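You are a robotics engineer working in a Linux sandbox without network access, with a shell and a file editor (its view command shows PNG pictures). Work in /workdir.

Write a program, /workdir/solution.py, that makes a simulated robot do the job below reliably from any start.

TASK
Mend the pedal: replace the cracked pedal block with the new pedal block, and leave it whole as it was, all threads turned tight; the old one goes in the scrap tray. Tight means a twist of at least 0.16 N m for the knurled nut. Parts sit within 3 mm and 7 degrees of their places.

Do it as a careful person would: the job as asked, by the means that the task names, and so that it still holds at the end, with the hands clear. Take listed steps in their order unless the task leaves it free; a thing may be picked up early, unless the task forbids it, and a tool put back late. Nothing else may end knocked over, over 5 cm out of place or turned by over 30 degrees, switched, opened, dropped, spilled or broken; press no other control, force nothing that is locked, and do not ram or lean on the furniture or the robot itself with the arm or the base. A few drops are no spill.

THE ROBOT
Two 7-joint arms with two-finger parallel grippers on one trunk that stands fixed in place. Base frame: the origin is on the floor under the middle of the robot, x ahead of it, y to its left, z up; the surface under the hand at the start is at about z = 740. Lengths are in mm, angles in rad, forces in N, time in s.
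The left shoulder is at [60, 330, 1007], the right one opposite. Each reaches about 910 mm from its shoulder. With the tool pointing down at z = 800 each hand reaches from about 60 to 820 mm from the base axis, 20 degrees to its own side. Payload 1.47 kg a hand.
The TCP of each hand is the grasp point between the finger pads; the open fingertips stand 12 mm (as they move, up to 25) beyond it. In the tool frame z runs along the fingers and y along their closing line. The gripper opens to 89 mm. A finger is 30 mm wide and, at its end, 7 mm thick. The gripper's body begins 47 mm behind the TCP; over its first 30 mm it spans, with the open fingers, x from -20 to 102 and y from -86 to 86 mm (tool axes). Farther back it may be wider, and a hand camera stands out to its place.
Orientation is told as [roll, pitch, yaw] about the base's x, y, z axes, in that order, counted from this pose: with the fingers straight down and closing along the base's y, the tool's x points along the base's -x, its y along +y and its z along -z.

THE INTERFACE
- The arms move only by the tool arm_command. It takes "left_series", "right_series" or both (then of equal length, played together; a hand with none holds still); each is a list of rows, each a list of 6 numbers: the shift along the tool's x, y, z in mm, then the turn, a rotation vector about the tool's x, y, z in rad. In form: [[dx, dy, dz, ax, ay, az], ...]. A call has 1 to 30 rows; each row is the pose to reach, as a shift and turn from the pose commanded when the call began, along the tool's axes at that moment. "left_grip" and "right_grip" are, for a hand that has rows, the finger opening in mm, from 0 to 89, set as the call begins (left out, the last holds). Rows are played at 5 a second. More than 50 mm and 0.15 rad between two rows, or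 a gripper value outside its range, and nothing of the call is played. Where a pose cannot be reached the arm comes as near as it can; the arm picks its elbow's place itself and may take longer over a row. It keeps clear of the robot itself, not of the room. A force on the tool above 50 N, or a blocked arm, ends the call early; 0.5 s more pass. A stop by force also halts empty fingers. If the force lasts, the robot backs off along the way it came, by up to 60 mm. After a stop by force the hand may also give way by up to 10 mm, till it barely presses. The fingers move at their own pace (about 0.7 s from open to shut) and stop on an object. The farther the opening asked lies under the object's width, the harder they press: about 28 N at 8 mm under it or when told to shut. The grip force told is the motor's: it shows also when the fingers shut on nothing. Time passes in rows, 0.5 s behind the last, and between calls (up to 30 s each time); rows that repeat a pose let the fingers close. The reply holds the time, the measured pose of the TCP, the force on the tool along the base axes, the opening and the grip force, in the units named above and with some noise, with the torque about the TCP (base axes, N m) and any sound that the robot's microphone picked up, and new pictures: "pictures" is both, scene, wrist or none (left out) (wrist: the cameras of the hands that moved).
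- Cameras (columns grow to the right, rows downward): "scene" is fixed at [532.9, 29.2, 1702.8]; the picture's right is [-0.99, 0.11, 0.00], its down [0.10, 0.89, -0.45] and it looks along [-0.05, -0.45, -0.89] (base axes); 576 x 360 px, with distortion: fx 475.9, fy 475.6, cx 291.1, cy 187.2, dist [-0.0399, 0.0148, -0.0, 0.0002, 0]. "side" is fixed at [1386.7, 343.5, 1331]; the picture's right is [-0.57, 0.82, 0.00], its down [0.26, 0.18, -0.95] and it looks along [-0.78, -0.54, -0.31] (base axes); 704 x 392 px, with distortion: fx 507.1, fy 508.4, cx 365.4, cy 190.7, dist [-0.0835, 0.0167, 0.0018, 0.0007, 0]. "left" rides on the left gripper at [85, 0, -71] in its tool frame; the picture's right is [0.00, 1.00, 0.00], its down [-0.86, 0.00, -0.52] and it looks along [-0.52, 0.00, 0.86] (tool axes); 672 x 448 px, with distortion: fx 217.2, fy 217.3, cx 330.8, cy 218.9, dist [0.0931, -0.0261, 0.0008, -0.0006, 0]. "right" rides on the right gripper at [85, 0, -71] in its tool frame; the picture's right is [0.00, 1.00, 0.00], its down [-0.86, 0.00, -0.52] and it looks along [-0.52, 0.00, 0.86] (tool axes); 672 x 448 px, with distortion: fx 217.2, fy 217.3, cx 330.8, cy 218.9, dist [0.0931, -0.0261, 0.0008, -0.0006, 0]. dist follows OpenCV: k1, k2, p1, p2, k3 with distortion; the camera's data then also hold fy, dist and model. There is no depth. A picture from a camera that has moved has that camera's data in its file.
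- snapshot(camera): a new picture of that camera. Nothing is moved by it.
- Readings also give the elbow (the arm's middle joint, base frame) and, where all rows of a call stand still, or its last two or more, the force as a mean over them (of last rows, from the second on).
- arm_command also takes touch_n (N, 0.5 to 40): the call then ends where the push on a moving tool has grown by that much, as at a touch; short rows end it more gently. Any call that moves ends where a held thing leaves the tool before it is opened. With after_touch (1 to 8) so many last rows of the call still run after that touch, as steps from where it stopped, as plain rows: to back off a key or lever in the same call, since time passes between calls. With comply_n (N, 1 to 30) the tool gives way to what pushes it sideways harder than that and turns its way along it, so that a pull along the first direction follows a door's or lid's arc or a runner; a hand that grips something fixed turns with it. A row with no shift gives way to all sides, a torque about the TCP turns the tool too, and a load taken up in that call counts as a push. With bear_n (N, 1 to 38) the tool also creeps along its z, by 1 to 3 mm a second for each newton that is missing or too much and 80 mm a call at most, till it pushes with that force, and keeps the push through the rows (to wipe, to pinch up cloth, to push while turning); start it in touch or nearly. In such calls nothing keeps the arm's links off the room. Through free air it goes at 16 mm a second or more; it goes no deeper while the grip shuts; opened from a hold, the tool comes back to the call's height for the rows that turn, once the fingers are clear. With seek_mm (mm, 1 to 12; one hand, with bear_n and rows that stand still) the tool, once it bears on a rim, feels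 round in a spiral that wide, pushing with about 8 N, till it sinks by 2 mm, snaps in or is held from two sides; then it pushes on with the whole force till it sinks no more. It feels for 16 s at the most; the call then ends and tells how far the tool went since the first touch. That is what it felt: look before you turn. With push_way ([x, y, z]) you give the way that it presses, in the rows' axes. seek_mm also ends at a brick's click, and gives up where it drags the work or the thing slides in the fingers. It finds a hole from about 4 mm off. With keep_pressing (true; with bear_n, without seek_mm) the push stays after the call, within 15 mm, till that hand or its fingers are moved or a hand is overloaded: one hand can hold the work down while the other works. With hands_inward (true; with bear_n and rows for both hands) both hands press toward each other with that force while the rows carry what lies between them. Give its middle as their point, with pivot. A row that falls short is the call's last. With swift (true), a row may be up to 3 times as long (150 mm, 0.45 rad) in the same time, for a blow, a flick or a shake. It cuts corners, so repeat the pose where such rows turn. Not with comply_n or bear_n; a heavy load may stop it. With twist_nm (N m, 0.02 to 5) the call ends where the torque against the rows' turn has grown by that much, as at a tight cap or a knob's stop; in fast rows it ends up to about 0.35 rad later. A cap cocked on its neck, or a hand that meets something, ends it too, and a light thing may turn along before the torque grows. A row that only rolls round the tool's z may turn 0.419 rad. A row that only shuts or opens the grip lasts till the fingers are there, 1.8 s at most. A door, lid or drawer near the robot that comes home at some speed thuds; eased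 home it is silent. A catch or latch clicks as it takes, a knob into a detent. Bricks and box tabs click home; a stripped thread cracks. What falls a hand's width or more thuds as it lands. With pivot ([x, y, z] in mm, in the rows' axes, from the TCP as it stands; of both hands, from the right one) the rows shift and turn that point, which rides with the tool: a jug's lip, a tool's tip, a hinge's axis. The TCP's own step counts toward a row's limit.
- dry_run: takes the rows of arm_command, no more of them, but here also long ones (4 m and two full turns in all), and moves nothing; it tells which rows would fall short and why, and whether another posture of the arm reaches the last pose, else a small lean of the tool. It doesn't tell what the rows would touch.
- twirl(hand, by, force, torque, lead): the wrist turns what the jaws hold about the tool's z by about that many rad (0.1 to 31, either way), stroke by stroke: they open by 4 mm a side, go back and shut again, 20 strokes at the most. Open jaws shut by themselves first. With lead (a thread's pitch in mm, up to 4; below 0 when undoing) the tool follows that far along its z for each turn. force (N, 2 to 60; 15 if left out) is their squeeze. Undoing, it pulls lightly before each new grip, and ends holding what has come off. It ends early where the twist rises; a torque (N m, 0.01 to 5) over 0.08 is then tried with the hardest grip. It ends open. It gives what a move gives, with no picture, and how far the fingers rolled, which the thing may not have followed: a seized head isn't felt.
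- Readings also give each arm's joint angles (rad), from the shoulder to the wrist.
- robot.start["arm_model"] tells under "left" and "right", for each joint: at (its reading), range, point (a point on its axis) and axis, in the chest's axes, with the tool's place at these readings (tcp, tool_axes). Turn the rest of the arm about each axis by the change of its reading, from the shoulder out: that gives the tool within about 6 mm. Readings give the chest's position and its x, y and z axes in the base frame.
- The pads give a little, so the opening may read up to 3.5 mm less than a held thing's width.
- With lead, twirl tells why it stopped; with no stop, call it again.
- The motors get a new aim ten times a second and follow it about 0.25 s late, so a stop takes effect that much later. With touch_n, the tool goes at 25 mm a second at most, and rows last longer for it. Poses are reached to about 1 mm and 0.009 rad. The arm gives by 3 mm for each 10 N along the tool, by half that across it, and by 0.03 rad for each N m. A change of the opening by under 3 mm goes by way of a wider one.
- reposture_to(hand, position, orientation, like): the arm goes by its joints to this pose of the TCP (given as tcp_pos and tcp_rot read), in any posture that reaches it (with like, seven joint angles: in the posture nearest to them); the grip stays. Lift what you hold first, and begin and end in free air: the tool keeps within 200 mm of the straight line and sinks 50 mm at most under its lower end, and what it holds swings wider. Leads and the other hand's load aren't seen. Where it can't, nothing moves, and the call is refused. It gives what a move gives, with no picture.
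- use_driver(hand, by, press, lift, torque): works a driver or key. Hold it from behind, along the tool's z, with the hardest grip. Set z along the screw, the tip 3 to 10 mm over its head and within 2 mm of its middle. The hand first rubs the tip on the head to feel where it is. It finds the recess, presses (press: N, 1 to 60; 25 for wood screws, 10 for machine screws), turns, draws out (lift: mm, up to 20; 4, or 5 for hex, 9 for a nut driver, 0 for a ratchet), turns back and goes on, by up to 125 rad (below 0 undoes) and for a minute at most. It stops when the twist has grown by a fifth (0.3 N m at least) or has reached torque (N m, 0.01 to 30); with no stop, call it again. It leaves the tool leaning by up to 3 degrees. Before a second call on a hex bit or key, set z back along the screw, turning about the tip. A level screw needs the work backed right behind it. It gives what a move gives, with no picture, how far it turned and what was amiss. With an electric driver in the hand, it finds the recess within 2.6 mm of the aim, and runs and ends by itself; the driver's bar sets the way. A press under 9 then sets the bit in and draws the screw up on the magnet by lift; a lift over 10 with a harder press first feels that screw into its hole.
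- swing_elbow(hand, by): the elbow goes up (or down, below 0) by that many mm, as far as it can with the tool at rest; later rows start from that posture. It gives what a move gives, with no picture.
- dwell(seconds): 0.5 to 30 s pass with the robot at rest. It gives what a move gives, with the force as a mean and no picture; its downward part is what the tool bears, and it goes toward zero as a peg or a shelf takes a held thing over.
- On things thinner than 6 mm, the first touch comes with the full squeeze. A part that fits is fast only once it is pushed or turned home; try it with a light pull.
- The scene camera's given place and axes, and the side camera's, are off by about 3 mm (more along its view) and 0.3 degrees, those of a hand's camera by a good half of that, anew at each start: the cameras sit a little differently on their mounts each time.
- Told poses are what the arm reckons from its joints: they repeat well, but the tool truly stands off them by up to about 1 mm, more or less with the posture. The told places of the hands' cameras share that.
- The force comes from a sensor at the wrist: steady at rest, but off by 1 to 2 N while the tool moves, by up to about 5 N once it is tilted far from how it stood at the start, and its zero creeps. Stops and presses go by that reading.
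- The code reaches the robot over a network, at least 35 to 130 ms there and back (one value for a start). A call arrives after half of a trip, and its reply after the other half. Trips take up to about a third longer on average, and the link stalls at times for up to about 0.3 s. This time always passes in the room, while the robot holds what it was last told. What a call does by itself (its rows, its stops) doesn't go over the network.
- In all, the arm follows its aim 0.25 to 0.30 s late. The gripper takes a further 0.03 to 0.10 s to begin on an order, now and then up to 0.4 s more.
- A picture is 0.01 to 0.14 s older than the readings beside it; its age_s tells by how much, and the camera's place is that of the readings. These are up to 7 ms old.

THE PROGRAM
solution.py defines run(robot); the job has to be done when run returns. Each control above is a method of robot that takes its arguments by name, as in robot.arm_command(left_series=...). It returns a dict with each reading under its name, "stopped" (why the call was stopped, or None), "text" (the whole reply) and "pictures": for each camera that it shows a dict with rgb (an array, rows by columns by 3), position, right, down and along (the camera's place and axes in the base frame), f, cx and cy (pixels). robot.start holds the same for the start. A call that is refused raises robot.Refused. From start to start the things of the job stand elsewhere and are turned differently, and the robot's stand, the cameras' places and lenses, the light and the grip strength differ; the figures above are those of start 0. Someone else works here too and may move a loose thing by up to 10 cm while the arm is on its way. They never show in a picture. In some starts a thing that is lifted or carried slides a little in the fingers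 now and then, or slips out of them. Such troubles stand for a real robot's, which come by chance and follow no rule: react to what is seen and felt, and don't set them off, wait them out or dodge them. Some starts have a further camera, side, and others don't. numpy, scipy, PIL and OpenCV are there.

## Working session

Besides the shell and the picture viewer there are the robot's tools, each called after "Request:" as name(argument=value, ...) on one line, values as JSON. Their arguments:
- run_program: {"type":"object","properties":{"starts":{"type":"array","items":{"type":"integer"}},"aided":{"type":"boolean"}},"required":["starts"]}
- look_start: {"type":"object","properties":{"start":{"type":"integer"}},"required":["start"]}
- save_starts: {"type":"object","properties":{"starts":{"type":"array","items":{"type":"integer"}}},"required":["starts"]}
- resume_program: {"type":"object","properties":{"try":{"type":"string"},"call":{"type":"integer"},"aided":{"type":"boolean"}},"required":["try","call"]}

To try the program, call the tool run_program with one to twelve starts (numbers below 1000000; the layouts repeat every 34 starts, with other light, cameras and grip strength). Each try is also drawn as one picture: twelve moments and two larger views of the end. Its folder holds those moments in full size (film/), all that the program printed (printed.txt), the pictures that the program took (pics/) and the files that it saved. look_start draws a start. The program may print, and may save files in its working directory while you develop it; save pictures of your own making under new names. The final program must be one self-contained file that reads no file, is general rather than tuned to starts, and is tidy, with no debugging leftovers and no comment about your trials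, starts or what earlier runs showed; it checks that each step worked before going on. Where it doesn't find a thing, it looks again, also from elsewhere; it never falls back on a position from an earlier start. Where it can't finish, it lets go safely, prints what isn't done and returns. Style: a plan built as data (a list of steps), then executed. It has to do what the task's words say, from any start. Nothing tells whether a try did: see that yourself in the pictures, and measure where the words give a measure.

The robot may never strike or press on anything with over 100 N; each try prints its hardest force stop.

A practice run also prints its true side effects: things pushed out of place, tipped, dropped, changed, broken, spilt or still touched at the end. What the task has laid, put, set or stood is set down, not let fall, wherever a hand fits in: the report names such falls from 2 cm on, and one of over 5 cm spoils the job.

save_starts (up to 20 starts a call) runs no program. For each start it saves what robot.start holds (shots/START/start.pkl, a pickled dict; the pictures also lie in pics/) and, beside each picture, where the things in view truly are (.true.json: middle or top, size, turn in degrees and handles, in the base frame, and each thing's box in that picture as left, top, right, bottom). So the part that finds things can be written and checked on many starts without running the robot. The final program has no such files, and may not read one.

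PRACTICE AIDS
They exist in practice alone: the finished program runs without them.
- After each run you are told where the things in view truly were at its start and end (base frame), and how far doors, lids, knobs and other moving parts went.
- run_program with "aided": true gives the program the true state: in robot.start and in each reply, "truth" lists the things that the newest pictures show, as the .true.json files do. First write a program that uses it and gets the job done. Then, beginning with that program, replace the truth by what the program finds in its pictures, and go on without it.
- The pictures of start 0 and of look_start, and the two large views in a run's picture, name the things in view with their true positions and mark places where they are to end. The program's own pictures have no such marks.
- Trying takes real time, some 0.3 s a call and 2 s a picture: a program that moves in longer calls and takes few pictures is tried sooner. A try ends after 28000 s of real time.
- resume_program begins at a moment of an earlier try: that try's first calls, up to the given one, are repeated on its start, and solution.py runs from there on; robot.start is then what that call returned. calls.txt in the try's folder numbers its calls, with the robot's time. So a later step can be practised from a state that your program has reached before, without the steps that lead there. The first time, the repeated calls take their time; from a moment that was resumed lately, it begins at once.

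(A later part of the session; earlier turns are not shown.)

```bash
cd /workdir && cmp solution.py final_v28.py && sed -n 1,323p src/p1_vision.py; grep -n "#" solution.py | grep -v "# ----" | head -30; grep -n "open(\|pickle\|truth\|debug\|start [0-9]" solution.py
```

```text
# ---------------------------------------------------------------- pictures

LIGHT, RED, YELLOW = 0, 1, 2


class View:
    """A picture with its camera. Its layers are log brightness and two log colour ratios, all counted from wood."""

    def __init__(self, picture, on_hand=False, mount_error=np.zeros(6)):
        self.picture = picture
        self.told_axes = np.array([picture["right"], picture["down"], picture["along"]], float)
        self.correct(mount_error)
        rgb = cv2.GaussianBlur(np.asarray(picture["rgb"], np.float32), (0, 0), 0.5) + 4.0
        logs = np.log(rgb)
        layers = np.dstack([np.log(rgb.mean(2)), logs[..., 0] - logs[..., 1], logs[..., 1] - logs[..., 2]])
        if on_hand:
            layers = layers[:int(0.86 * len(layers))]
        self.layers = layers - self.wood_colour(layers)

    @staticmethod
    def wood_colour(layers):
        pixels = layers[::3, ::3].reshape(-1, 3)
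        brown = pixels[(np.abs(pixels[:, RED] - 0.28) < 0.16) & (np.abs(pixels[:, YELLOW] - 0.5) < 0.22)]
        if len(brown) < 50:
            return np.float32([np.median(pixels[:, LIGHT]), 0.26, 0.48])
        return np.median(brown[brown[:, LIGHT] > np.percentile(brown[:, LIGHT], 85) - 0.4], axis=0)

    def correct(self, mount_error):
        self.origin = np.asarray(self.picture["position"], float) + mount_error[:3] @ self.told_axes
        self.axes = Rotation.from_rotvec(mount_error[3:]).as_matrix().T @ self.told_axes

    def project(self, points):
        pic = self.picture
        local = (np.asarray(points, float) - self.origin) @ self.axes.T
        depth = np.maximum(local[..., 2], 1e-3)
        x, y = local[..., 0] / depth, local[..., 1] / depth
        k1, k2, p1, p2, k3 = pic.get("dist", np.zeros(5))
        beyond = x * x + y * y > 3.6
        x, y = np.where(beyond, 0.0, x), np.where(beyond, 0.0, y)
        r2 = x * x + y * y
        gain = 1 + r2 * (k1 + r2 * (k2 + r2 * k3))
        column = pic["f"] * (x * gain + 2 * p1 * x * y + p2 * (r2 + 2 * x * x)) + pic["cx"]
        row = pic.get("fy", pic["f"]) * (y * gain + p1 * (r2 + 2 * y * y) + 2 * p2 * x * y) + pic["cy"]
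        return np.where(beyond[..., None], -100.0, np.stack([column, row], -1))

    def behind(self, point, z):
        """Where the line of sight through a point meets a height."""
        return self.origin + (point - self.origin) * (z - self.origin[2]) / (point[..., 2:] - self.origin[2])

    def sample(self, points):
        """The layers where these points show; black where they lie outside the picture."""
        pixels = self.project(points)
        where = pixels.reshape(-1, 2)[:, ::-1].T
        values = [ndimage.map_coordinates(self.layers[..., k], where, order=1, cval=blank)
                  for k, blank in enumerate((-3.0, -0.2, -0.4))]
        return np.stack(values, -1).reshape(pixels.shape[:-1] + (3,))


def grid(centre, half, step, axes=np.eye(3)):
    """Points of a square round centre, in the plane of the first two of the axes."""
    ticks = np.arange(-round(half / step), round(half / step) + 1) * step
    a, b = np.meshgrid(ticks, ticks)
    return centre + a[..., None] * axes[:, 0] + b[..., None] * axes[:, 1]


def ring_mean(layer, inner, outer, step):
    radius = np.linalg.norm(grid(np.zeros(3), outer + step, step), axis=-1)
    kernel = np.clip((outer - radius) / step + 0.5, 0, 1)
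    if inner:
        kernel -= np.clip((inner - radius) / step + 0.5, 0, 1)
    return cv2.filter2D(layer, -1, np.float32(kernel / kernel.sum()), borderType=cv2.BORDER_REPLICATE)


def shifted(layer, offset, step):
    """The layer as read at an offset from each cell."""
    matrix = np.float32([[1, 0, -offset[0] / step], [0, 1, -offset[1] / step]])
    return cv2.warpAffine(layer, matrix, layer.shape[::-1], borderMode=cv2.BORDER_REPLICATE)


def peaks(score, spacing, count, floor):
    tops = np.argwhere((score == ndimage.maximum_filter(score, int(spacing) | 1)) & (score > floor))
    return sorted(map(tuple, tops), key=lambda cell: -score[cell])[:count]


def find_bore(view, centre, radius, search, axes=np.eye(3)):
    """The middle of the dark hole near centre, in the plane of the axes, and its contrast."""
    step = 0.25
    points = grid(centre, search + radius + 4, step, axes)
    light = view.sample(points)[..., LIGHT]
    contrast = ring_mean(light, radius + 0.4, radius + 3, step) - ring_mean(light, 1.0, radius - 0.4, step)
    contrast[np.linalg.norm(points - centre, axis=-1) > search] = -9
    best = np.unravel_index(contrast.argmax(), contrast.shape)
    weight = np.maximum(contrast - 0.9 * contrast[best], 0) + 1e-9 * (contrast == contrast[best])
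    weight[np.linalg.norm(points - points[best], axis=-1) > 2] = 0
    return np.tensordot(weight, points, 2) / weight.sum(), float(contrast[best])


def pedal_candidates(views, centre, half, step):
    """Places and directions of two brass nuts with steel between them, best first, with their scores."""
    points = grid(at_height(centre, TABLE + NUT_TOP - 2), half, step)
    maps = []
    for view in views:
        layers = view.sample(points)
        light, yellow = layers[..., LIGHT], layers[..., YELLOW]
        bore = ring_mean(light, 5, 9, step) - ring_mean(light, 0, 3, step)
        brass = np.minimum(ring_mean(yellow, 3, 9, step), 0.45) + np.clip(bore, -0.1, 0.35)
        maps.append((brass, np.maximum(ring_mean(yellow, 0, 6, step), -0.45)))
    angles = np.radians(np.arange(0, 180, 5))
    scores = np.zeros((len(angles),) + points.shape[:2], np.float32)
    for score, angle in zip(scores, angles):
        along = heading(angle)
        for brass, tint in maps:
            nuts = np.minimum(shifted(brass, ROD_OFFSET * along, step), shifted(brass, -ROD_OFFSET * along, step))
            between = np.maximum.reduce([tint, shifted(tint, 10 * along, step), shifted(tint, -10 * along, step)])
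            score += np.maximum(nuts - between - 0.15, 0) * (nuts > -0.15)
    best = scores.max(0)
    return [(at_height(points[cell], TABLE), angles[scores[:, cell[0], cell[1]].argmax()], float(best[cell]))
            for cell in peaks(best, 60 / step, 3, 0.15)]


def fit_pedal(sightings, centre, angle, top):
    """The pedal's middle and direction and the hand camera's mounting error, from its views of both nuts' bores."""
    seen = [(view, view.project(bores)) for view, bores in sightings]
    usual_error = np.array([1.2, 1.2, 2.0, 0.002, 0.002, 0.002])

    def misfit(x):
        bores = at_height(x, top) + np.outer([-1, 1], ROD_OFFSET * heading(x[2]))
        errors = [x[3:]]
        for view, pixels in seen:
            view.correct(x[3:] * usual_error)
            errors.append((view.project(bores) - pixels).ravel() / 0.5)
        return np.concatenate(errors)

    fit = least_squares(misfit, np.r_[centre[:2], angle, np.zeros(6)], loss="soft_l1", diff_step=1e-5)
    return fit.x[:2], fit.x[2], fit.x[3:] * usual_error, float(np.abs(fit.fun[6:]).max() * 0.5)


def holes(view, centre, half, radius, floor=0.25):
    """Dark holes with an even, brighter rim in the level plane round centre."""
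    step = 1.0
    points = grid(centre, half, step)
    light = view.sample(points)[..., LIGHT]
    soft = ring_mean(light, 0, 1.5, step)
    rim = np.minimum.reduce([shifted(soft, (radius + 3) * heading(a), step) for a in np.arange(8) * np.pi / 4])
    contrast = rim - ring_mean(light, 0, radius - 1, step)
    return [find_bore(view, points[cell], radius, 1.5)[0] for cell in peaks(contrast, 9, 25, floor)]


def circle(centre, radius, count=24):
    return centre + radius * np.array([heading(a) for a in np.arange(count) * 2 * np.pi / count])


def unlike(a, b):
    """How far two colours lie apart."""
    return np.linalg.norm((a - b) * [1.0, 3.0, 2.0], axis=-1)


def is_brass(colour):
    """Brass is yellower than wood, and still yellow where it glares."""
    return colour[..., YELLOW] - 1.6 * np.minimum(colour[..., RED], 0) * (colour[..., LIGHT] > 0.2) > 0.17


def is_pale(colour):
    return (colour[..., RED] < -0.09) & (colour[..., YELLOW] < -0.12) & (colour[..., RED] > -0.38)


def is_wood(colour):
    light, red, yellow = np.moveaxis(colour, -1, 0)
    return (np.abs(red) < 0.07) & (np.abs(yellow) < 0.14) & (light > np.where(red > -0.03, -0.7, -0.4))


def blueness(colour):
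    return np.clip((-colour[..., RED] - colour[..., YELLOW] - 0.85) / 0.15, 0, 1)


def hole_pairs(view, centre, half, radius):
    found = holes(view, centre, half, radius)
    return [(a, b) for i, a in enumerate(found) for b in found[:i] if abs(apart(a, b) - 2 * ROD_OFFSET) < 3]


def see_pedal(view, centre, half):
    """The bores of the two nuts on the pedal, or None."""
    for a, b in hole_pairs(view, centre, half, 3.0):
        tints = [np.median(view.sample(circle(bore, 7)), axis=0)[YELLOW] for bore in (a, b)]
        between = np.median(view.sample(circle((a + b) / 2, 5)), axis=0)
        if is_pale(between) and min(tints) > between[YELLOW] - 0.05 and max(tints) > between[YELLOW] + 0.2:
            return np.array([a, b])
    return None


def outline_fit(view, centre, half_sizes, angles):
    """For each turn of a level rectangle: the contrast across each of its sides, and how uneven it is inside."""
    along = np.stack([np.cos(angles), np.sin(angles), 0 * angles], -1)[:, None]
    across = np.cross(UP, along)
    spread = np.linspace(-0.8, 0.8, 9)[:, None]
    a, b = half_sizes
    sides = [(along, a, across * b), (-along, a, across * b), (across, b, along * a), (-across, b, along * a)]
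    inner, outer = (np.stack([view.sample(centre + out * (reach + gap) + spread * run) for out, reach, run in sides], 1)
                    for gap in (-1.5, 1.5))
    usual = np.median(inner, axis=(1, 2), keepdims=True)
    return np.minimum(unlike(inner, outer), 0.8).mean(-1), unlike(inner, usual).mean((1, 2))


def best_angle(angles, scores, period):
    """The middle of the peak of a score over turns."""
    top = scores.argmax()
    offsets = wrap(angles - angles[top], period)
    weight = np.maximum(scores - scores[top] + 0.25 * np.ptp(scores), 1e-9) * (np.abs(offsets) < 0.3)
    return angles[top] + (weight * offsets).sum() / weight.sum()


def see_blocks(view, centre, half):
    """Standing cream blocks, by their square top with its bore: (middle of the top, turn, score)."""
    found = []
    angles = np.radians(np.arange(0.0, 90.0, 2.0))
    plates = see_plates(view, view.behind(centre, centre[2] - 69), 1.4 * half + 50)
    for bore in holes(view, centre, half, 3.4):
        behind = view.behind(bore, centre[2] - 69)[None]
        if any(score > 0.55 and prism_gap(behind, *plate, (49, 14), np.inf)[0] < 2 for *plate, score in plates):
            continue
        if is_pale(np.median(view.sample(circle(bore, 8)), axis=0)):
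            edges, uneven = outline_fit(view, bore, (12, 12), angles)
            scores = edges.mean(1) - uneven
            top = scores.argmax()
            squareness = scores[top] - scores[(top + len(angles) // 2) % len(angles)]
            score = min(scores[top] + np.sort(edges[top])[1], 2.5 * squareness)
            found.append((bore, best_angle(angles, scores, np.pi / 2), score))
    return found


def see_nuts(view, centre, half):
    """Upright brass nuts, by their round top with its bore, which stays yellow when the top glares."""
    found = []
    for bore in holes(view, centre, half, 3.0):
        core, inner, outer = (view.sample(circle(bore, radius)) for radius in (1.0, 8.5, 13.5))
        glares = np.median(inner[:, LIGHT]) > 0.1 and np.median(core[:, YELLOW]) > 0.4
        if glares or is_brass(inner).mean() > 0.8:
            found.append((bore, 0.0, np.minimum(unlike(inner, outer), 0.8).mean()))
    return found


def see_plates(view, centre, half):
    """End plates that lie flat, by their two holes and their outline."""
    found = []
    for a, b in hole_pairs(view, centre, half, 3.8):
        if all(is_pale(np.median(view.sample(circle(hole, 8)), axis=0)) for hole in (a, b)):
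            angle = np.arctan2(b[1] - a[1], b[0] - a[0])
            edges, _ = outline_fit(view, (a + b) / 2, (49, 14), np.array([angle]))
            found.append(((a + b) / 2, angle, edges.mean()))
    return found


def best_rectangle(evidence, half_sizes, step):
    """The cell and turn of the rectangle with the highest mean evidence inside, and that mean."""
    offsets = grid(np.zeros(3), np.hypot(*half_sizes) + step, step)
    angles = np.radians(np.arange(0.0, 180.0, 5.0))
    means = []
    for angle in angles:
        inside = np.clip((half_sizes - np.abs(offsets @ turned(UP, angle))[..., :2]) / step + 0.5, 0, 1).prod(-1)
        means.append(cv2.filter2D(np.float32(evidence), -1, np.float32(inside / inside.sum()),
                                  borderType=cv2.BORDER_CONSTANT))
    means = np.array(means)
    scores = means.max((1, 2))
    best = means[scores.argmax()]
    labels, _ = ndimage.label(best >= best.max() - 0.01)
    plateau = np.argwhere(labels == labels.flat[best.argmax()])
    return tuple(np.round(plateau.mean(0)).astype(int)), best_angle(angles, scores, np.pi), float(best.max())


def climb(score, x):
    """Goes from x to the highest score nearby, in ever shorter steps; gives that score and its place."""
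    best = score(x)
    for step in (6, 3, 1.5, 0.7):
        for _ in range(8):
            before = best
            for move in step * np.vstack([np.eye(len(x)), -np.eye(len(x))]):
                trial = score(x + move)
                if trial > best:
                    best, x = trial, x + move
            if best == before:
                break
    return best, x


class TraySighting:
    """What a view shows of the blue tray: its rough pose, the share of it that shows, and the lines of sight round it.

    A pose is the tray's middle and the turn of its short side.
    """

    def __init__(self, view, centre):
        step = 3.0
        points = grid(centre + 0.6 * TRAY_RIM * UP, 420, step)
        colours = view.sample(points)
        evidence = blueness(colours) - is_wood(colours)
        cell, turn, self.share = best_rectangle(evidence, TRAY_HALF, step)
        self.pose = at_height(points[cell], centre[2]), turn
        near = (np.linalg.norm(points - points[cell], axis=-1) < 150) & (evidence != 0)
        self.evidence = evidence[near]
        self.sights = np.array([view.behind(points[near], centre[2] + share * TRAY_RIM) for share in (0, 0.5, 1)])

    def inside(self, middle, turn):
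        """The evidence inside the outline of a tray in this pose: above zero for blue, below for wood."""
        x, y, _ = np.abs((self.sights - middle) @ turned(UP, turn)).T
        gaps = np.maximum(x - TRAY_HALF[0], y - TRAY_HALF[1]).min(1)
        return self.evidence * np.clip(0.5 - gaps / 3, 0, 1)

    def blue_inside(self, middle, turn):
        return np.maximum(self.inside(middle, turn), 0).sum()


def fit_tray(sightings, *poses):
    """The tray's pose, near one of these or crosswise to it, that best explains the sightings."""
    def cover(x):
        return sum(sighting.inside(x, x[2] / 90).sum() for sighting in sightings)

    starts = [at_height(middle, 90 * (turn + more)) for middle, turn in poses for more in (0, np.pi / 2)]
    _, x = max((climb(cover, start) for start in starts), key=lambda fit: fit[0])
    return at_height(x, poses[0][0][2]), x[2] / 90


18:# The pedal and its parts; heights count from the table.
633:    pieces: tuple       # the corners of its convex pieces
634:    half: tuple         # half its length and width
636:    width: float        # where the fingers take it when it stands
637:    depth: float        # how far the fingertips then reach under its top
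638:    turns: int          # how many turns about its axis are alike
641:    see: object         # finds standing ones in a view
642:    sure: float         # the score from which such a find counts
643:    lies: tuple         # its axes in each way that it can come to rest
644:    rests: tuple        # tilts to set it down at, best first, each with how far off it still settles there
645:    holds: tuple        # ways to take it once fallen: point, closing line and width
695:    tint: object        # tells the pixels that may show it
696:    sure: float         # the match from which its outline counts as found
```

Request:
run_program(starts=[274,275,276,277,278,279,280,281,282,283,284,285])

```text
start 274: the program ran to its end; ended at 556 s after 259 calls; force stops 0; side effects: none; picture: runs/040_start274/film.png
truly, at the start (base frame, mm): pedal block middle [440.0, 483.0, 826.0], turned -90.0 degrees; pedal block middle [469.0, 633.0, 776.0], turned -67.0 degrees; pedal barrel middle [440.0, 450.0, 825.0], turned -90.0 degrees; pedal end plate middle [440.0, 450.0, 870.0], turned -90.0 degrees; knurled nut middle [440.0, 483.0, 874.0], turned -90.0 degrees; knurled nut middle [440.0, 417.0, 874.0], turned -90.0 degrees; cracked pedal block middle [440.0, 417.0, 826.0], turned -90.0 degrees; scrap tray top [344.0, 316.0, 744.0], turned 74.0 degrees; scrap tray middle [344.0, 316.0, 755.0], turned 74.0 degrees; leaflet middle [615.0, 471.0, 873.0], turned -90.0 degrees
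truly, at the end (base frame, mm): pedal block middle [440.0, 483.0, 826.0], turned -90.0 degrees; pedal block middle [440.0, 416.0, 826.0], turned -91.0 degrees; pedal barrel middle [440.0, 450.0, 825.0], turned -90.0 degrees; pedal end plate middle [441.0, 449.0, 870.0], turned -90.0 degrees; knurled nut middle [440.0, 483.0, 874.0], turned -142.0 degrees; knurled nut middle [440.0, 417.0, 874.0], turned 52.0 degrees; cracked pedal block middle [345.0, 316.0, 780.0], turned 163.0 degrees; scrap tray top [344.0, 316.0, 744.0], turned 74.0 degrees; leaflet middle [615.0, 471.0, 873.0], turned -90.0 degrees; scrap tray middle [344.0, 316.0, 755.0], turned 74.0 degrees; saddle washer middle [367.0, 768.0, 758.0], turned -90.0 degrees
The pedal is mended, and the cracked block is in the scrap tray.

start 275: the program ran to its end; ended at 993 s after 491 calls; force stops 0; side effects: none; picture: runs/040_start275/film.png
truly, at the start (base frame, mm): pedal block middle [582.0, 101.0, 826.0], turned -135.0 degrees; pedal block middle [669.0, 305.0, 776.0], turned 89.0 degrees; pedal barrel middle [559.0, 78.0, 825.0], turned -135.0 degrees; pedal end plate middle [559.0, 78.0, 870.0], turned -135.0 degrees; knurled nut middle [582.0, 101.0, 874.0], turned -135.0 degrees; knurled nut middle [535.0, 54.0, 874.0], turned -135.0 degrees; cracked pedal block middle [535.0, 54.0, 826.0], turned -135.0 degrees; scrap tray top [383.0, 27.0, 744.0], turned -161.0 degrees; leaflet middle [721.0, -29.0, 873.0], turned -132.0 degrees; scrap tray middle [383.0, 27.0, 755.0], turned -161.0 degrees
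truly, at the end (base frame, mm): pedal block middle [582.0, 101.0, 826.0], turned -135.0 degrees; pedal block middle [535.0, 55.0, 826.0], turned 135.0 degrees; pedal barrel middle [559.0, 78.0, 825.0], turned -135.0 degrees; pedal end plate middle [558.0, 77.0, 870.0], turned -135.0 degrees; knurled nut middle [582.0, 101.0, 874.0], turned 32.0 degrees; knurled nut middle [535.0, 54.0, 874.0], turned 97.0 degrees; cracked pedal block middle [383.0, 27.0, 780.0], turned 108.0 degrees; scrap tray top [383.0, 27.0, 744.0], turned -161.0 degrees; leaflet middle [721.0, -29.0, 873.0], turned -132.0 degrees; scrap tray middle [383.0, 27.0, 755.0], turned -161.0 degrees; saddle washer middle [732.0, 354.0, 758.0], turned -135.0 degrees
put on the new block: the new block has left the fingers
put on the new block: the fingers missed the new block
screw on the second nut: the second nut has left the fingers
The pedal is mended, and the cracked block is in the scrap tray.

start 276: the program ran to its end; ended at 587 s after 264 calls; force stops 0; side effects: none; picture: runs/040_start276/film.png
truly, at the start (base frame, mm): pedal block middle [653.0, 30.0, 826.0], turned -135.0 degrees; pedal block middle [610.0, 155.0, 776.0], turned 20.0 degrees; pedal barrel middle [629.0, 7.0, 825.0], turned -135.0 degrees; pedal end plate middle [629.0, 7.0, 870.0], turned -135.0 degrees; knurled nut middle [653.0, 30.0, 874.0], turned -135.0 degrees; knurled nut middle [606.0, -16.0, 874.0], turned -135.0 degrees; cracked pedal block middle [606.0, -16.0, 826.0], turned -135.0 degrees; scrap tray top [470.0, -74.0, 744.0], turned 38.0 degrees; scrap tray middle [470.0, -74.0, 755.0], turned 38.0 degrees; leaflet middle [735.0, -143.0, 873.0], turned -141.0 degrees
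truly, at the end (base frame, mm): pedal block middle [653.0, 30.0, 826.0], turned -135.0 degrees; pedal block middle [606.0, -17.0, 826.0], turned 45.0 degrees; pedal barrel middle [629.0, 7.0, 825.0], turned -135.0 degrees; pedal end plate middle [629.0, 7.0, 870.0], turned -135.0 degrees; knurled nut middle [653.0, 30.0, 874.0], turned 9.0 degrees; knurled nut middle [606.0, -16.0, 874.0], turned 86.0 degrees; cracked pedal block middle [470.0, -73.0, 780.0], turned 136.0 degrees; scrap tray top [470.0, -74.0, 744.0], turned 38.0 degrees; leaflet middle [735.0, -143.0, 873.0], turned -141.0 degrees; scrap tray middle [470.0, -74.0, 755.0], turned 38.0 degrees; saddle washer middle [803.0, 284.0, 758.0], turned -135.0 degrees
The pedal is mended, and the cracked block is in the scrap tray.

start 277: the program ran to its end; ended at 737 s after 332 calls; force stops 0; side effects: none; picture: runs/040_start277/film.png
truly, at the start (base frame, mm): pedal block middle [582.0, 101.0, 826.0], turned -135.0 degrees; pedal block middle [667.0, 193.0, 776.0], turned -137.0 degrees; pedal barrel middle [559.0, 78.0, 825.0], turned -135.0 degrees; pedal end plate middle [559.0, 78.0, 870.0], turned -135.0 degrees; knurled nut middle [582.0, 101.0, 874.0], turned -135.0 degrees; knurled nut middle [535.0, 54.0, 874.0], turned -135.0 degrees; cracked pedal block middle [535.0, 54.0, 826.0], turned -135.0 degrees; scrap tray top [385.0, 0.0, 744.0], turned -134.0 degrees; saddle wing nut middle [687.0, 399.0, 760.0], turned -45.0 degrees; saddle washer middle [732.0, 354.0, 758.0], turned -135.0 degrees; saddle wing nut middle [733.0, 444.0, 760.0], turned -45.0 degrees; saddle washer middle [777.0, 400.0, 758.0], turned -135.0 degrees; rubber pad middle [776.0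, 310.0, 755.0], turned -135.0 degrees; scrap tray middle [385.0, 0.0, 755.0], turned -134.0 degrees; saddle wing nut middle [778.0, 489.0, 760.0], turned -45.0 degrees; rubber pad middle [822.0, 355.0, 755.0], turned -135.0 degrees
truly, at the end (base frame, mm): pedal block middle [582.0, 101.0, 826.0], turned -135.0 degrees; pedal block middle [536.0, 55.0, 826.0], turned -45.0 degrees; pedal barrel middle [559.0, 78.0, 825.0], turned -135.0 degrees; pedal end plate middle [559.0, 79.0, 870.0], turned -135.0 degrees; knurled nut middle [582.0, 101.0, 874.0], turned -12.0 degrees; knurled nut middle [535.0, 54.0, 874.0], turned 10.0 degrees; cracked pedal block middle [385.0, 1.0, 780.0], turned 135.0 degrees; scrap tray top [385.0, 0.0, 744.0], turned -134.0 degrees; leaflet middle [721.0, 0.0, 873.0], turned -137.0 degrees; scrap tray middle [385.0, 0.0, 755.0], turned -134.0 degrees; saddle washer middle [732.0, 354.0, 758.0], turned -135.0 degrees
take off the second nut: the second nut has left the fingers
The pedal is mended, and the cracked block is in the scrap tray.

start 278: the program ran to its end; ended at 1007 s after 419 calls; force stops 0; side effects: none; picture: runs/040_start278/film.png
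truly, at the start (base frame, mm): pedal block middle [582.0, 101.0, 826.0], turned -135.0 degrees; pedal block middle [682.0, 149.0, 776.0], turned 171.0 degrees; pedal barrel middle [559.0, 78.0, 825.0], turned -135.0 degrees; pedal end plate middle [559.0, 78.0, 870.0], turned -135.0 degrees; knurled nut middle [582.0, 101.0, 874.0], turned -135.0 degrees; knurled nut middle [535.0, 54.0, 874.0], turned -135.0 degrees; cracked pedal block middle [535.0, 54.0, 826.0], turned -135.0 degrees; scrap tray top [374.0, -18.0, 744.0], turned -135.0 degrees; scrap tray middle [374.0, -18.0, 755.0], turned -135.0 degrees
truly, at the end (base frame, mm): pedal block middle [582.0, 101.0, 826.0], turned -135.0 degrees; pedal block middle [535.0, 55.0, 826.0], turned -45.0 degrees; pedal barrel middle [559.0, 78.0, 825.0], turned -135.0 degrees; pedal end plate middle [559.0, 78.0, 870.0], turned -135.0 degrees; knurled nut middle [582.0, 101.0, 874.0], turned -8.0 degrees; knurled nut middle [535.0, 54.0, 874.0], turned 39.0 degrees; cracked pedal block middle [373.0, -19.0, 780.0], turned 132.0 degrees; scrap tray top [374.0, -18.0, 744.0], turned -135.0 degrees; leaflet middle [715.0, -17.0, 873.0], turned -136.0 degrees; scrap tray middle [374.0, -18.0, 755.0], turned -135.0 degrees; saddle washer middle [732.0, 354.0, 758.0], turned -135.0 degrees
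The pedal is mended, and the cracked block is in the scrap tray.

start 279: the program ran to its end; ended at 701 s after 355 calls; force stops 0; side effects: none; picture: runs/040_start279/film.png
truly, at the start (base frame, mm): pedal block middle [390.0, 533.0, 826.0], turned -90.0 degrees; pedal block middle [451.0, 451.0, 776.0], turned -107.0 degrees; pedal barrel middle [390.0, 500.0, 825.0], turned -90.0 degrees; pedal end plate middle [390.0, 500.0, 870.0], turned -90.0 degrees; knurled nut middle [390.0, 533.0, 874.0], turned -90.0 degrees; knurled nut middle [390.0, 467.0, 874.0], turned -90.0 degrees; cracked pedal block middle [390.0, 467.0, 826.0], turned -90.0 degrees; scrap tray top [317.0, 375.0, 744.0], turned -101.0 degrees; leaflet middle [585.0, 482.0, 873.0], turned -92.0 degrees; scrap tray middle [317.0, 375.0, 755.0], turned -101.0 degrees; rubber pad middle [380.0, 818.0, 755.0], turned -90.0 degrees; saddle washer middle [317.0, 818.0, 758.0], turned -90.0 degrees; nose spacer middle [506.0, 818.0, 771.0], turned -90.0 degrees
truly, at the end (base frame, mm): pedal block middle [390.0, 533.0, 826.0], turned -90.0 degrees; pedal block middle [451.0, 451.0, 776.0], turned -107.0 degrees; pedal barrel middle [390.0, 500.0, 825.0], turned -90.0 degrees; pedal end plate middle [390.0, 500.0, 870.0], turned -90.0 degrees; knurled nut middle [368.0, 773.0, 751.0], turned 101.0 degrees; knurled nut middle [390.0, 467.0, 874.0], turned -90.0 degrees; cracked pedal block middle [390.0, 467.0, 826.0], turned -90.0 degrees; scrap tray top [317.0, 375.0, 744.0], turned -101.0 degrees; saddle washer middle [317.0, 818.0, 758.0], turned -90.0 degrees; rubber pad middle [380.0, 818.0, 755.0], turned -90.0 degrees; saddle wing nut middle [254.0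, 818.0, 760.0], turned 0.0 degrees; saddle washer middle [317.0, 882.0, 758.0], turned -90.0 degrees; rubber pad middle [380.0, 882.0, 755.0], turned -90.0 degrees; spring cup middle [443.0, 882.0, 754.0], turned -90.0 degrees; nose spacer middle [506.0, 818.0, 771.0], turned -90.0 degrees; saddle wing nut middle [254.0, 882.0, 760.0], turned 0.0 degrees
take off the first nut: the first nut has left the fingers
take off the first nut: the fingers don't get down round the first nut
take off the first nut: the fingers don't get down round the first nut
take off the first nut: the fingers don't get down round the first nut
take off the first nut: the fingers don't get down round the first nut
take off the first nut: the fingers don't get down round the first nut
take off the first nut: the fingers don't get down round the first nut
take off the first nut: the fingers don't get down round the first nut
take off the first nut: the fingers don't get down round the first nut
take off the first nut: the fingers don't get down round the first nut
Not done: take off the first nut; take off the second nut; take off the end plate; take off the cracked block; put the cracked block in the scrap tray; put on the new block; put on the end plate; screw on the second nut; screw on the first nut; tighten the first nut; tighten the second nut; check the pedal; lift the hand clear

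start 280: the program ran to its end; ended at 579 s after 264 calls; force stops 0; side effects: none; picture: runs/040_start280/film.png
truly, at the start (base frame, mm): pedal block middle [440.0, 533.0, 826.0], turned -90.0 degrees; pedal block middle [449.0, 370.0, 776.0], turned 176.0 degrees; pedal barrel middle [440.0, 500.0, 825.0], turned -90.0 degrees; pedal end plate middle [440.0, 500.0, 870.0], turned -90.0 degrees; knurled nut middle [440.0, 533.0, 874.0], turned -90.0 degrees; knurled nut middle [440.0, 467.0, 874.0], turned -90.0 degrees; cracked pedal block middle [440.0, 467.0, 826.0], turned -90.0 degrees; scrap tray top [335.0, 327.0, 744.0], turned -86.0 degrees; leaflet middle [605.0, 485.0, 873.0], turned -89.0 degrees; scrap tray middle [335.0, 327.0, 755.0], turned -86.0 degrees; saddle washer middle [367.0, 818.0, 758.0], turned -90.0 degrees; saddle wing nut middle [304.0, 818.0, 760.0], turned 0.0 degrees; rubber pad middle [430.0, 818.0, 755.0], turned -90.0 degrees
truly, at the end (base frame, mm): pedal block middle [440.0, 533.0, 826.0], turned -90.0 degrees; pedal block middle [440.0, 467.0, 826.0], turned -90.0 degrees; pedal barrel middle [440.0, 500.0, 825.0], turned -90.0 degrees; pedal end plate middle [440.0, 500.0, 870.0], turned -90.0 degrees; knurled nut middle [440.0, 533.0, 874.0], turned -107.0 degrees; knurled nut middle [440.0, 467.0, 874.0], turned -148.0 degrees; cracked pedal block middle [334.0, 326.0, 780.0], turned 179.0 degrees; scrap tray top [335.0, 327.0, 744.0], turned -86.0 degrees; leaflet middle [605.0, 485.0, 873.0], turned -89.0 degrees; scrap tray middle [335.0, 327.0, 755.0], turned -86.0 degrees
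The pedal is mended, and the cracked block is in the scrap tray.

start 281: the program ran to its end; ended at 990 s after 441 calls; force stops 0; side effects: none; picture: runs/040_start281/film.png
truly, at the start (base frame, mm): pedal block middle [617.0, 66.0, 826.0], turned -135.0 degrees; pedal block middle [625.0, 185.0, 776.0], turned 146.0 degrees; pedal barrel middle [594.0, 42.0, 825.0], turned -135.0 degrees; pedal end plate middle [594.0, 42.0, 870.0], turned -135.0 degrees; knurled nut middle [617.0, 66.0, 874.0], turned -135.0 degrees; knurled nut middle [571.0, 19.0, 874.0], turned -135.0 degrees; cracked pedal block middle [571.0, 19.0, 826.0], turned -135.0 degrees; scrap tray top [427.0, -10.0, 744.0], turned -162.0 degrees; scrap tray middle [427.0, -10.0, 755.0], turned -162.0 degrees
truly, at the end (base frame, mm): pedal block middle [617.0, 66.0, 826.0], turned -135.0 degrees; pedal block middle [571.0, 18.0, 826.0], turned -135.0 degrees; pedal barrel middle [594.0, 42.0, 825.0], turned -135.0 degrees; pedal end plate middle [594.0, 43.0, 870.0], turned -135.0 degrees; knurled nut middle [617.0, 66.0, 874.0], turned -92.0 degrees; knurled nut middle [571.0, 19.0, 874.0], turned -9.0 degrees; cracked pedal block middle [428.0, -10.0, 780.0], turned 109.0 degrees; scrap tray top [427.0, -10.0, 744.0], turned -162.0 degrees; leaflet middle [731.0, -80.0, 873.0], turned -142.0 degrees; scrap tray middle [427.0, -10.0, 755.0], turned -162.0 degrees; saddle washer middle [767.0, 319.0, 758.0], turned -135.0 degrees; rubber pad middle [812.0, 274.0, 755.0], turned -135.0 degrees
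screw on the first nut: the first nut has left the fingers
The pedal is mended, and the cracked block is in the scrap tray.

start 282: the program ran to its end; ended at 576 s after 265 calls; force stops 0; side effects: none; picture: runs/040_start282/film.png
truly, at the start (base frame, mm): pedal block middle [540.0, 533.0, 826.0], turned -90.0 degrees; pedal block middle [550.0, 644.0, 776.0], turned 150.0 degrees; pedal barrel middle [540.0, 500.0, 825.0], turned -90.0 degrees; pedal end plate middle [540.0, 500.0, 870.0], turned -90.0 degrees; knurled nut middle [540.0, 533.0, 874.0], turned -90.0 degrees; knurled nut middle [540.0, 467.0, 874.0], turned -90.0 degrees; cracked pedal block middle [540.0, 467.0, 826.0], turned -90.0 degrees; scrap tray top [442.0, 355.0, 744.0], turned -102.0 degrees; scrap tray middle [442.0, 355.0, 755.0], turned -102.0 degrees; leaflet middle [726.0, 523.0, 873.0], turned -96.0 degrees
truly, at the end (base frame, mm): pedal block middle [540.0, 533.0, 826.0], turned -90.0 degrees; pedal block middle [541.0, 466.0, 826.0], turned 180.0 degrees; pedal barrel middle [540.0, 500.0, 825.0], turned -90.0 degrees; pedal end plate middle [541.0, 500.0, 870.0], turned -90.0 degrees; knurled nut middle [540.0, 533.0, 874.0], turned 141.0 degrees; knurled nut middle [540.0, 467.0, 874.0], turned -155.0 degrees; cracked pedal block middle [443.0, 354.0, 780.0], turned -105.0 degrees; scrap tray top [442.0, 355.0, 744.0], turned -102.0 degrees; leaflet middle [726.0, 523.0, 873.0], turned -96.0 degrees; scrap tray middle [442.0, 355.0, 755.0], turned -102.0 degrees
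The pedal is mended, and the cracked block is in the scrap tray.

start 283: the program ran to its end; ended at 740 s after 351 calls; force stops 0; side effects: none; picture: runs/040_start283/film.png
truly, at the start (base frame, mm): pedal block middle [582.0, 101.0, 826.0], turned -135.0 degrees; pedal block middle [593.0, 155.0, 776.0], turned -12.0 degrees; pedal barrel middle [559.0, 78.0, 825.0], turned -135.0 degrees; pedal end plate middle [559.0, 78.0, 870.0], turned -135.0 degrees; knurled nut middle [582.0, 101.0, 874.0], turned -135.0 degrees; knurled nut middle [535.0, 54.0, 874.0], turned -135.0 degrees; cracked pedal block middle [535.0, 54.0, 826.0], turned -135.0 degrees; scrap tray top [380.0, 21.0, 744.0], turned -116.0 degrees; scrap tray middle [380.0, 21.0, 755.0], turned -116.0 degrees
truly, at the end (base frame, mm): pedal block middle [582.0, 101.0, 826.0], turned -135.0 degrees; pedal block middle [535.0, 55.0, 826.0], turned -45.0 degrees; pedal barrel middle [559.0, 78.0, 825.0], turned -135.0 degrees; pedal end plate middle [559.0, 77.0, 870.0], turned -135.0 degrees; knurled nut middle [582.0, 101.0, 874.0], turned 20.0 degrees; knurled nut middle [535.0, 54.0, 874.0], turned 71.0 degrees; cracked pedal block middle [378.0, 18.0, 780.0], turned 64.0 degrees; scrap tray top [380.0, 21.0, 744.0], turned -116.0 degrees; leaflet middle [732.0, -14.0, 873.0], turned -140.0 degrees; scrap tray middle [380.0, 21.0, 755.0], turned -116.0 degrees; saddle washer middle [732.0, 354.0, 758.0], turned -135.0 degrees
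take off the second nut: the second nut has left the fingers
The pedal is mended, and the cracked block is in the scrap tray.

start 284: the program ran to its end; ended at 649 s after 289 calls; force stops 0; side effects: none; picture: runs/040_start284/film.png
truly, at the start (base frame, mm): pedal block middle [483.0, -390.0, 826.0], turned 180.0 degrees; pedal block middle [452.0, -449.0, 776.0], turned 94.0 degrees; pedal barrel middle [450.0, -390.0, 825.0], turned -180.0 degrees; pedal end plate middle [450.0, -390.0, 870.0], turned 180.0 degrees; knurled nut middle [483.0, -390.0, 874.0], turned -180.0 degrees; knurled nut middle [417.0, -390.0, 874.0], turned -180.0 degrees; cracked pedal block middle [417.0, -390.0, 826.0], turned 180.0 degrees; scrap tray top [271.0, -384.0, 744.0], turned -168.0 degrees; leaflet middle [481.0, -592.0, 873.0], turned -178.0 degrees; scrap tray middle [271.0, -384.0, 755.0], turned -168.0 degrees
truly, at the end (base frame, mm): pedal block middle [483.0, -390.0, 826.0], turned -180.0 degrees; pedal block middle [417.0, -390.0, 826.0], turned 0.0 degrees; pedal barrel middle [450.0, -390.0, 825.0], turned -180.0 degrees; pedal end plate middle [450.0, -390.0, 870.0], turned -180.0 degrees; knurled nut middle [483.0, -390.0, 874.0], turned 153.0 degrees; knurled nut middle [417.0, -390.0, 874.0], turned 13.0 degrees; cracked pedal block middle [269.0, -383.0, 780.0], turned -151.0 degrees; scrap tray top [271.0, -384.0, 744.0], turned -168.0 degrees; leaflet middle [481.0, -592.0, 873.0], turned -178.0 degrees; scrap tray middle [271.0, -384.0, 755.0], turned -168.0 degrees
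The pedal is mended, and the cracked block is in the scrap tray.

start 285: the program ran to its end; ended at 779 s after 367 calls; force stops 0; side effects: none; picture: runs/040_start285/film.png
truly, at the start (base frame, mm): pedal block middle [688.0, -5.0, 826.0], turned -135.0 degrees; pedal block middle [677.0, 98.0, 776.0], turned -11.0 degrees; pedal barrel middle [665.0, -28.0, 825.0], turned -135.0 degrees; pedal end plate middle [665.0, -28.0, 870.0], turned -135.0 degrees; knurled nut middle [688.0, -5.0, 874.0], turned -135.0 degrees; knurled nut middle [641.0, -52.0, 874.0], turned -135.0 degrees; cracked pedal block middle [641.0, -52.0, 826.0], turned -135.0 degrees; scrap tray top [539.0, -91.0, 744.0], turned -160.0 degrees; scrap tray middle [539.0, -91.0, 755.0], turned -160.0 degrees
truly, at the end (base frame, mm): pedal block middle [688.0, -5.0, 826.0], turned -135.0 degrees; pedal block middle [641.0, -52.0, 826.0], turned 135.0 degrees; pedal barrel middle [665.0, -28.0, 825.0], turned -135.0 degrees; pedal end plate middle [665.0, -29.0, 870.0], turned -135.0 degrees; knurled nut middle [688.0, -5.0, 874.0], turned 86.0 degrees; knurled nut middle [641.0, -52.0, 874.0], turned 5.0 degrees; cracked pedal block middle [539.0, -91.0, 780.0], turned -125.0 degrees; scrap tray top [539.0, -91.0, 744.0], turned -160.0 degrees; leaflet middle [775.0, -159.0, 873.0], turned -138.0 degrees; scrap tray middle [539.0, -91.0, 755.0], turned -160.0 degrees
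take off the first nut: the first nut has left the fingers
The pedal is mended, and the cracked block is in the scrap tray.
```

```bash
cd /workdir && cmp solution.py final_v28.py && echo same && wc -l solution.py && ls runs | tail -15 && ls runs/040_start279 && tail -60 runs/040_start279/printed.txt
```

```text
same
1839 solution.py
038_start272
038_start273
039_start263
040_start274
040_start275
040_start276
040_start277
040_start278
040_start279
040_start280
040_start281
040_start282
040_start283
040_start284
040_start285
calls.txt
film
film.png
pics
printed.txt
solution.py
take off the first nut: the first nut has left the fingers
take off the first nut: the fingers don't get down round the first nut
take off the first nut: the fingers don't get down round the first nut
take off the first nut: the fingers don't get down round the first nut
take off the first nut: the fingers don't get down round the first nut
take off the first nut: the fingers don't get down round the first nut
take off the first nut: the fingers don't get down round the first nut
take off the first nut: the fingers don't get down round the first nut
take off the first nut: the fingers don't get down round the first nut
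take off the first nut: the fingers don't get down round the first nut
Not done: take off the first nut; take off the second nut; take off the end plate; take off the cracked block; put the cracked block in the scrap tray; put on the new block; put on the end plate; screw on the second nut; screw on the first nut; tighten the first nut; tighten the second nut; check the pedal; lift the hand clear
```

View /workdir/runs/040_start279/film.png

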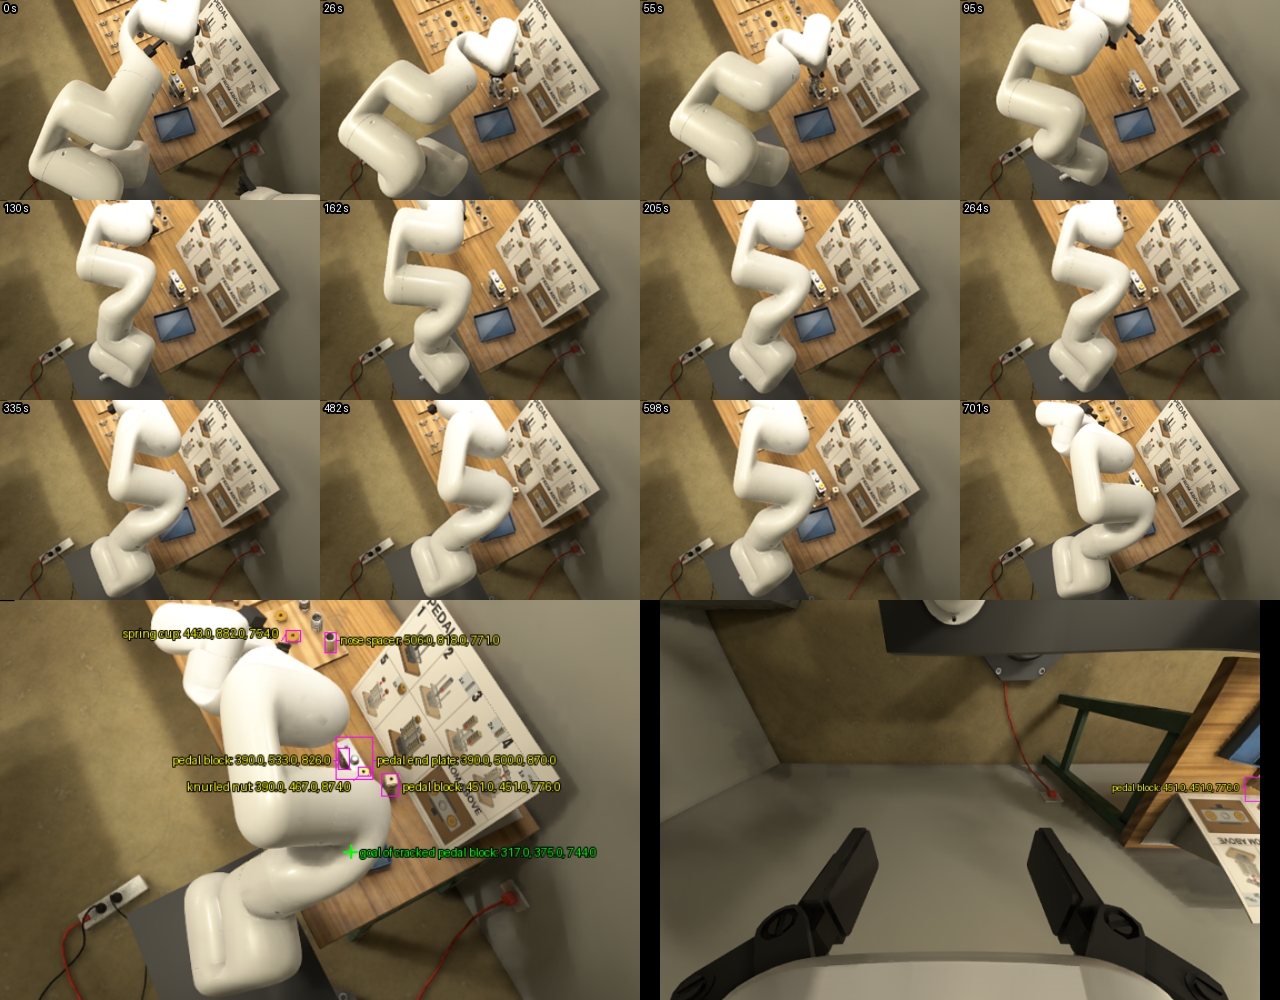

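```bash
cd /workdir && ls runs/040_start279/pics | grep png | tr '\n' ' ' | head -c 3000; echo; wc -l runs/040_start279/calls.txt; sed -n 1,140p runs/040_start279/calls.txt | cut -c1-230
```

```text
000_left.png 000_right.png 000_scene.png 000_side.png 005_left.png 008_left.png 012_left.png 015_left.png 060_left.png 063_left.png 067_left.png 073_left.png 081_left.png 088_left.png 103_left.png 106_left.png 110_left.png 116_left.png 123_left.png 130_left.png 141_left.png 145_left.png 148_left.png 154_left.png 161_left.png 167_left.png 181_left.png 184_left.png 187_left.png 193_left.png 199_left.png 206_left.png 220_left.png 223_left.png 226_left.png 232_left.png 238_left.png 245_left.png 258_left.png 261_left.png 264_left.png 270_left.png 276_left.png 282_left.png 296_left.png 299_left.png 303_left.png 308_left.png 315_left.png 321_left.png 332_left.png 335_left.png 338_left.png 343_left.png 350_left.png 356_left.png 368_left.png 371_left.png 374_left.png 379_left.png 386_left.png 392_left.png 
355 runs/040_start279/calls.txt
1 4.1 s arm_command
2 6.1 s arm_command
3 7.0 s arm_command
4 7.1 s snapshot
5 9.0 s arm_command
6 10.3 s arm_command
7 10.4 s snapshot
8 11.9 s arm_command
9 12.8 s arm_command
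10 12.9 s snapshot
11 14.4 s arm_command
12 15.3 s arm_command
13 15.4 s snapshot
14 16.9 s arm_command
15 17.7 s arm_command
16 19.0 s arm_command
17 21.4 s arm_command
18 22.4 s arm_command
19 25.9 s arm_command
20 26.8 s arm_command
21 27.7 s arm_command
22 29.1 s arm_command
23 30.2 s arm_command
24 32.2 s arm_command
25 35.6 s arm_command
26 39.3 s arm_command
27 43.1 s arm_command
28 46.8 s arm_command
29 50.9 s arm_command
30 54.5 s arm_command
31 58.4 s arm_command
32 62.1 s arm_command
33 66.0 s arm_command
34 69.6 s arm_command
35 73.9 s arm_command
36 77.8 s arm_command
37 79.1 s arm_command
38 83.0 s arm_command
39 86.7 s arm_command
40 88.8 s arm_command
41 90.2 s arm_command
42 92.1 s arm_command
43 93.7 s arm_command
44 95.5 s arm_command
45 96.5 s arm_command
46 96.6 s snapshot
47 98.4 s arm_command
48 99.3 s arm_command
49 99.4 s snapshot
50 101.2 s arm_command
51 102.1 s arm_command
52 102.2 s snapshot
53 115.6 s arm_command
54 117.1 s arm_command
55 119.6 s arm_command
56 121.2 s arm_command
57 121.3 s snapshot
58 123.3 s arm_command
59 125.0 s arm_command
60 125.9 s arm_command
61 128.3 s arm_command
62 130.2 s arm_command
63 130.3 s snapshot
64 132.3 s arm_command
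65 134.0 s arm_command
66 134.9 s arm_command
67 137.4 s arm_command
68 139.3 s arm_command
69 139.4 s snapshot
70 144.9 s arm_command
71 146.4 s arm_command
72 147.7 s arm_command
73 153.2 s arm_command
74 154.0 s arm_command
75 157.3 s arm_command
76 159.6 s arm_command
77 160.5 s arm_command
78 161.7 s arm_command
79 164.6 s arm_command
80 165.4 s arm_command
81 165.6 s snapshot
82 167.4 s arm_command
83 168.2 s arm_command
84 168.4 s snapshot
85 170.2 s arm_command
86 171.0 s arm_command
87 171.2 s snapshot
88 183.8 s arm_command
89 184.6 s arm_command
90 187.1 s arm_command
91 189.1 s arm_command
92 189.2 s snapshot
93 191.2 s arm_command
94 192.8 s arm_command
95 193.7 s arm_command
96 196.2 s arm_command
97 197.8 s arm_command
98 198.0 s snapshot
99 200.0 s arm_command
100 201.6 s arm_command
101 202.5 s arm_command
102 204.9 s arm_command
103 206.6 s arm_command
104 206.7 s snapshot
105 211.8 s arm_command
106 213.8 s arm_command
107 219.3 s arm_command
108 220.4 s arm_command
109 223.8 s arm_command
110 226.0 s arm_command
111 226.9 s arm_command
112 229.7 s arm_command
113 230.8 s arm_command
114 230.9 s snapshot
115 232.7 s arm_command
116 233.6 s arm_command
117 233.7 s snapshot
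118 235.5 s arm_command
119 236.4 s arm_command
120 236.5 s snapshot
121 250.0 s arm_command
122 251.0 s arm_command
123 253.4 s arm_command
124 255.3 s arm_command
125 255.4 s snapshot
126 257.4 s arm_command
127 259.1 s arm_command
128 259.9 s arm_command
129 262.4 s arm_command
130 264.3 s arm_command
131 264.4 s snapshot
132 266.4 s arm_command
133 268.2 s arm_command
134 269.1 s arm_command
135 271.5 s arm_command
136 273.2 s arm_command
137 273.3 s snapshot
138 278.4 s arm_command
139 279.6 s arm_command
140 280.9 s arm_command
```

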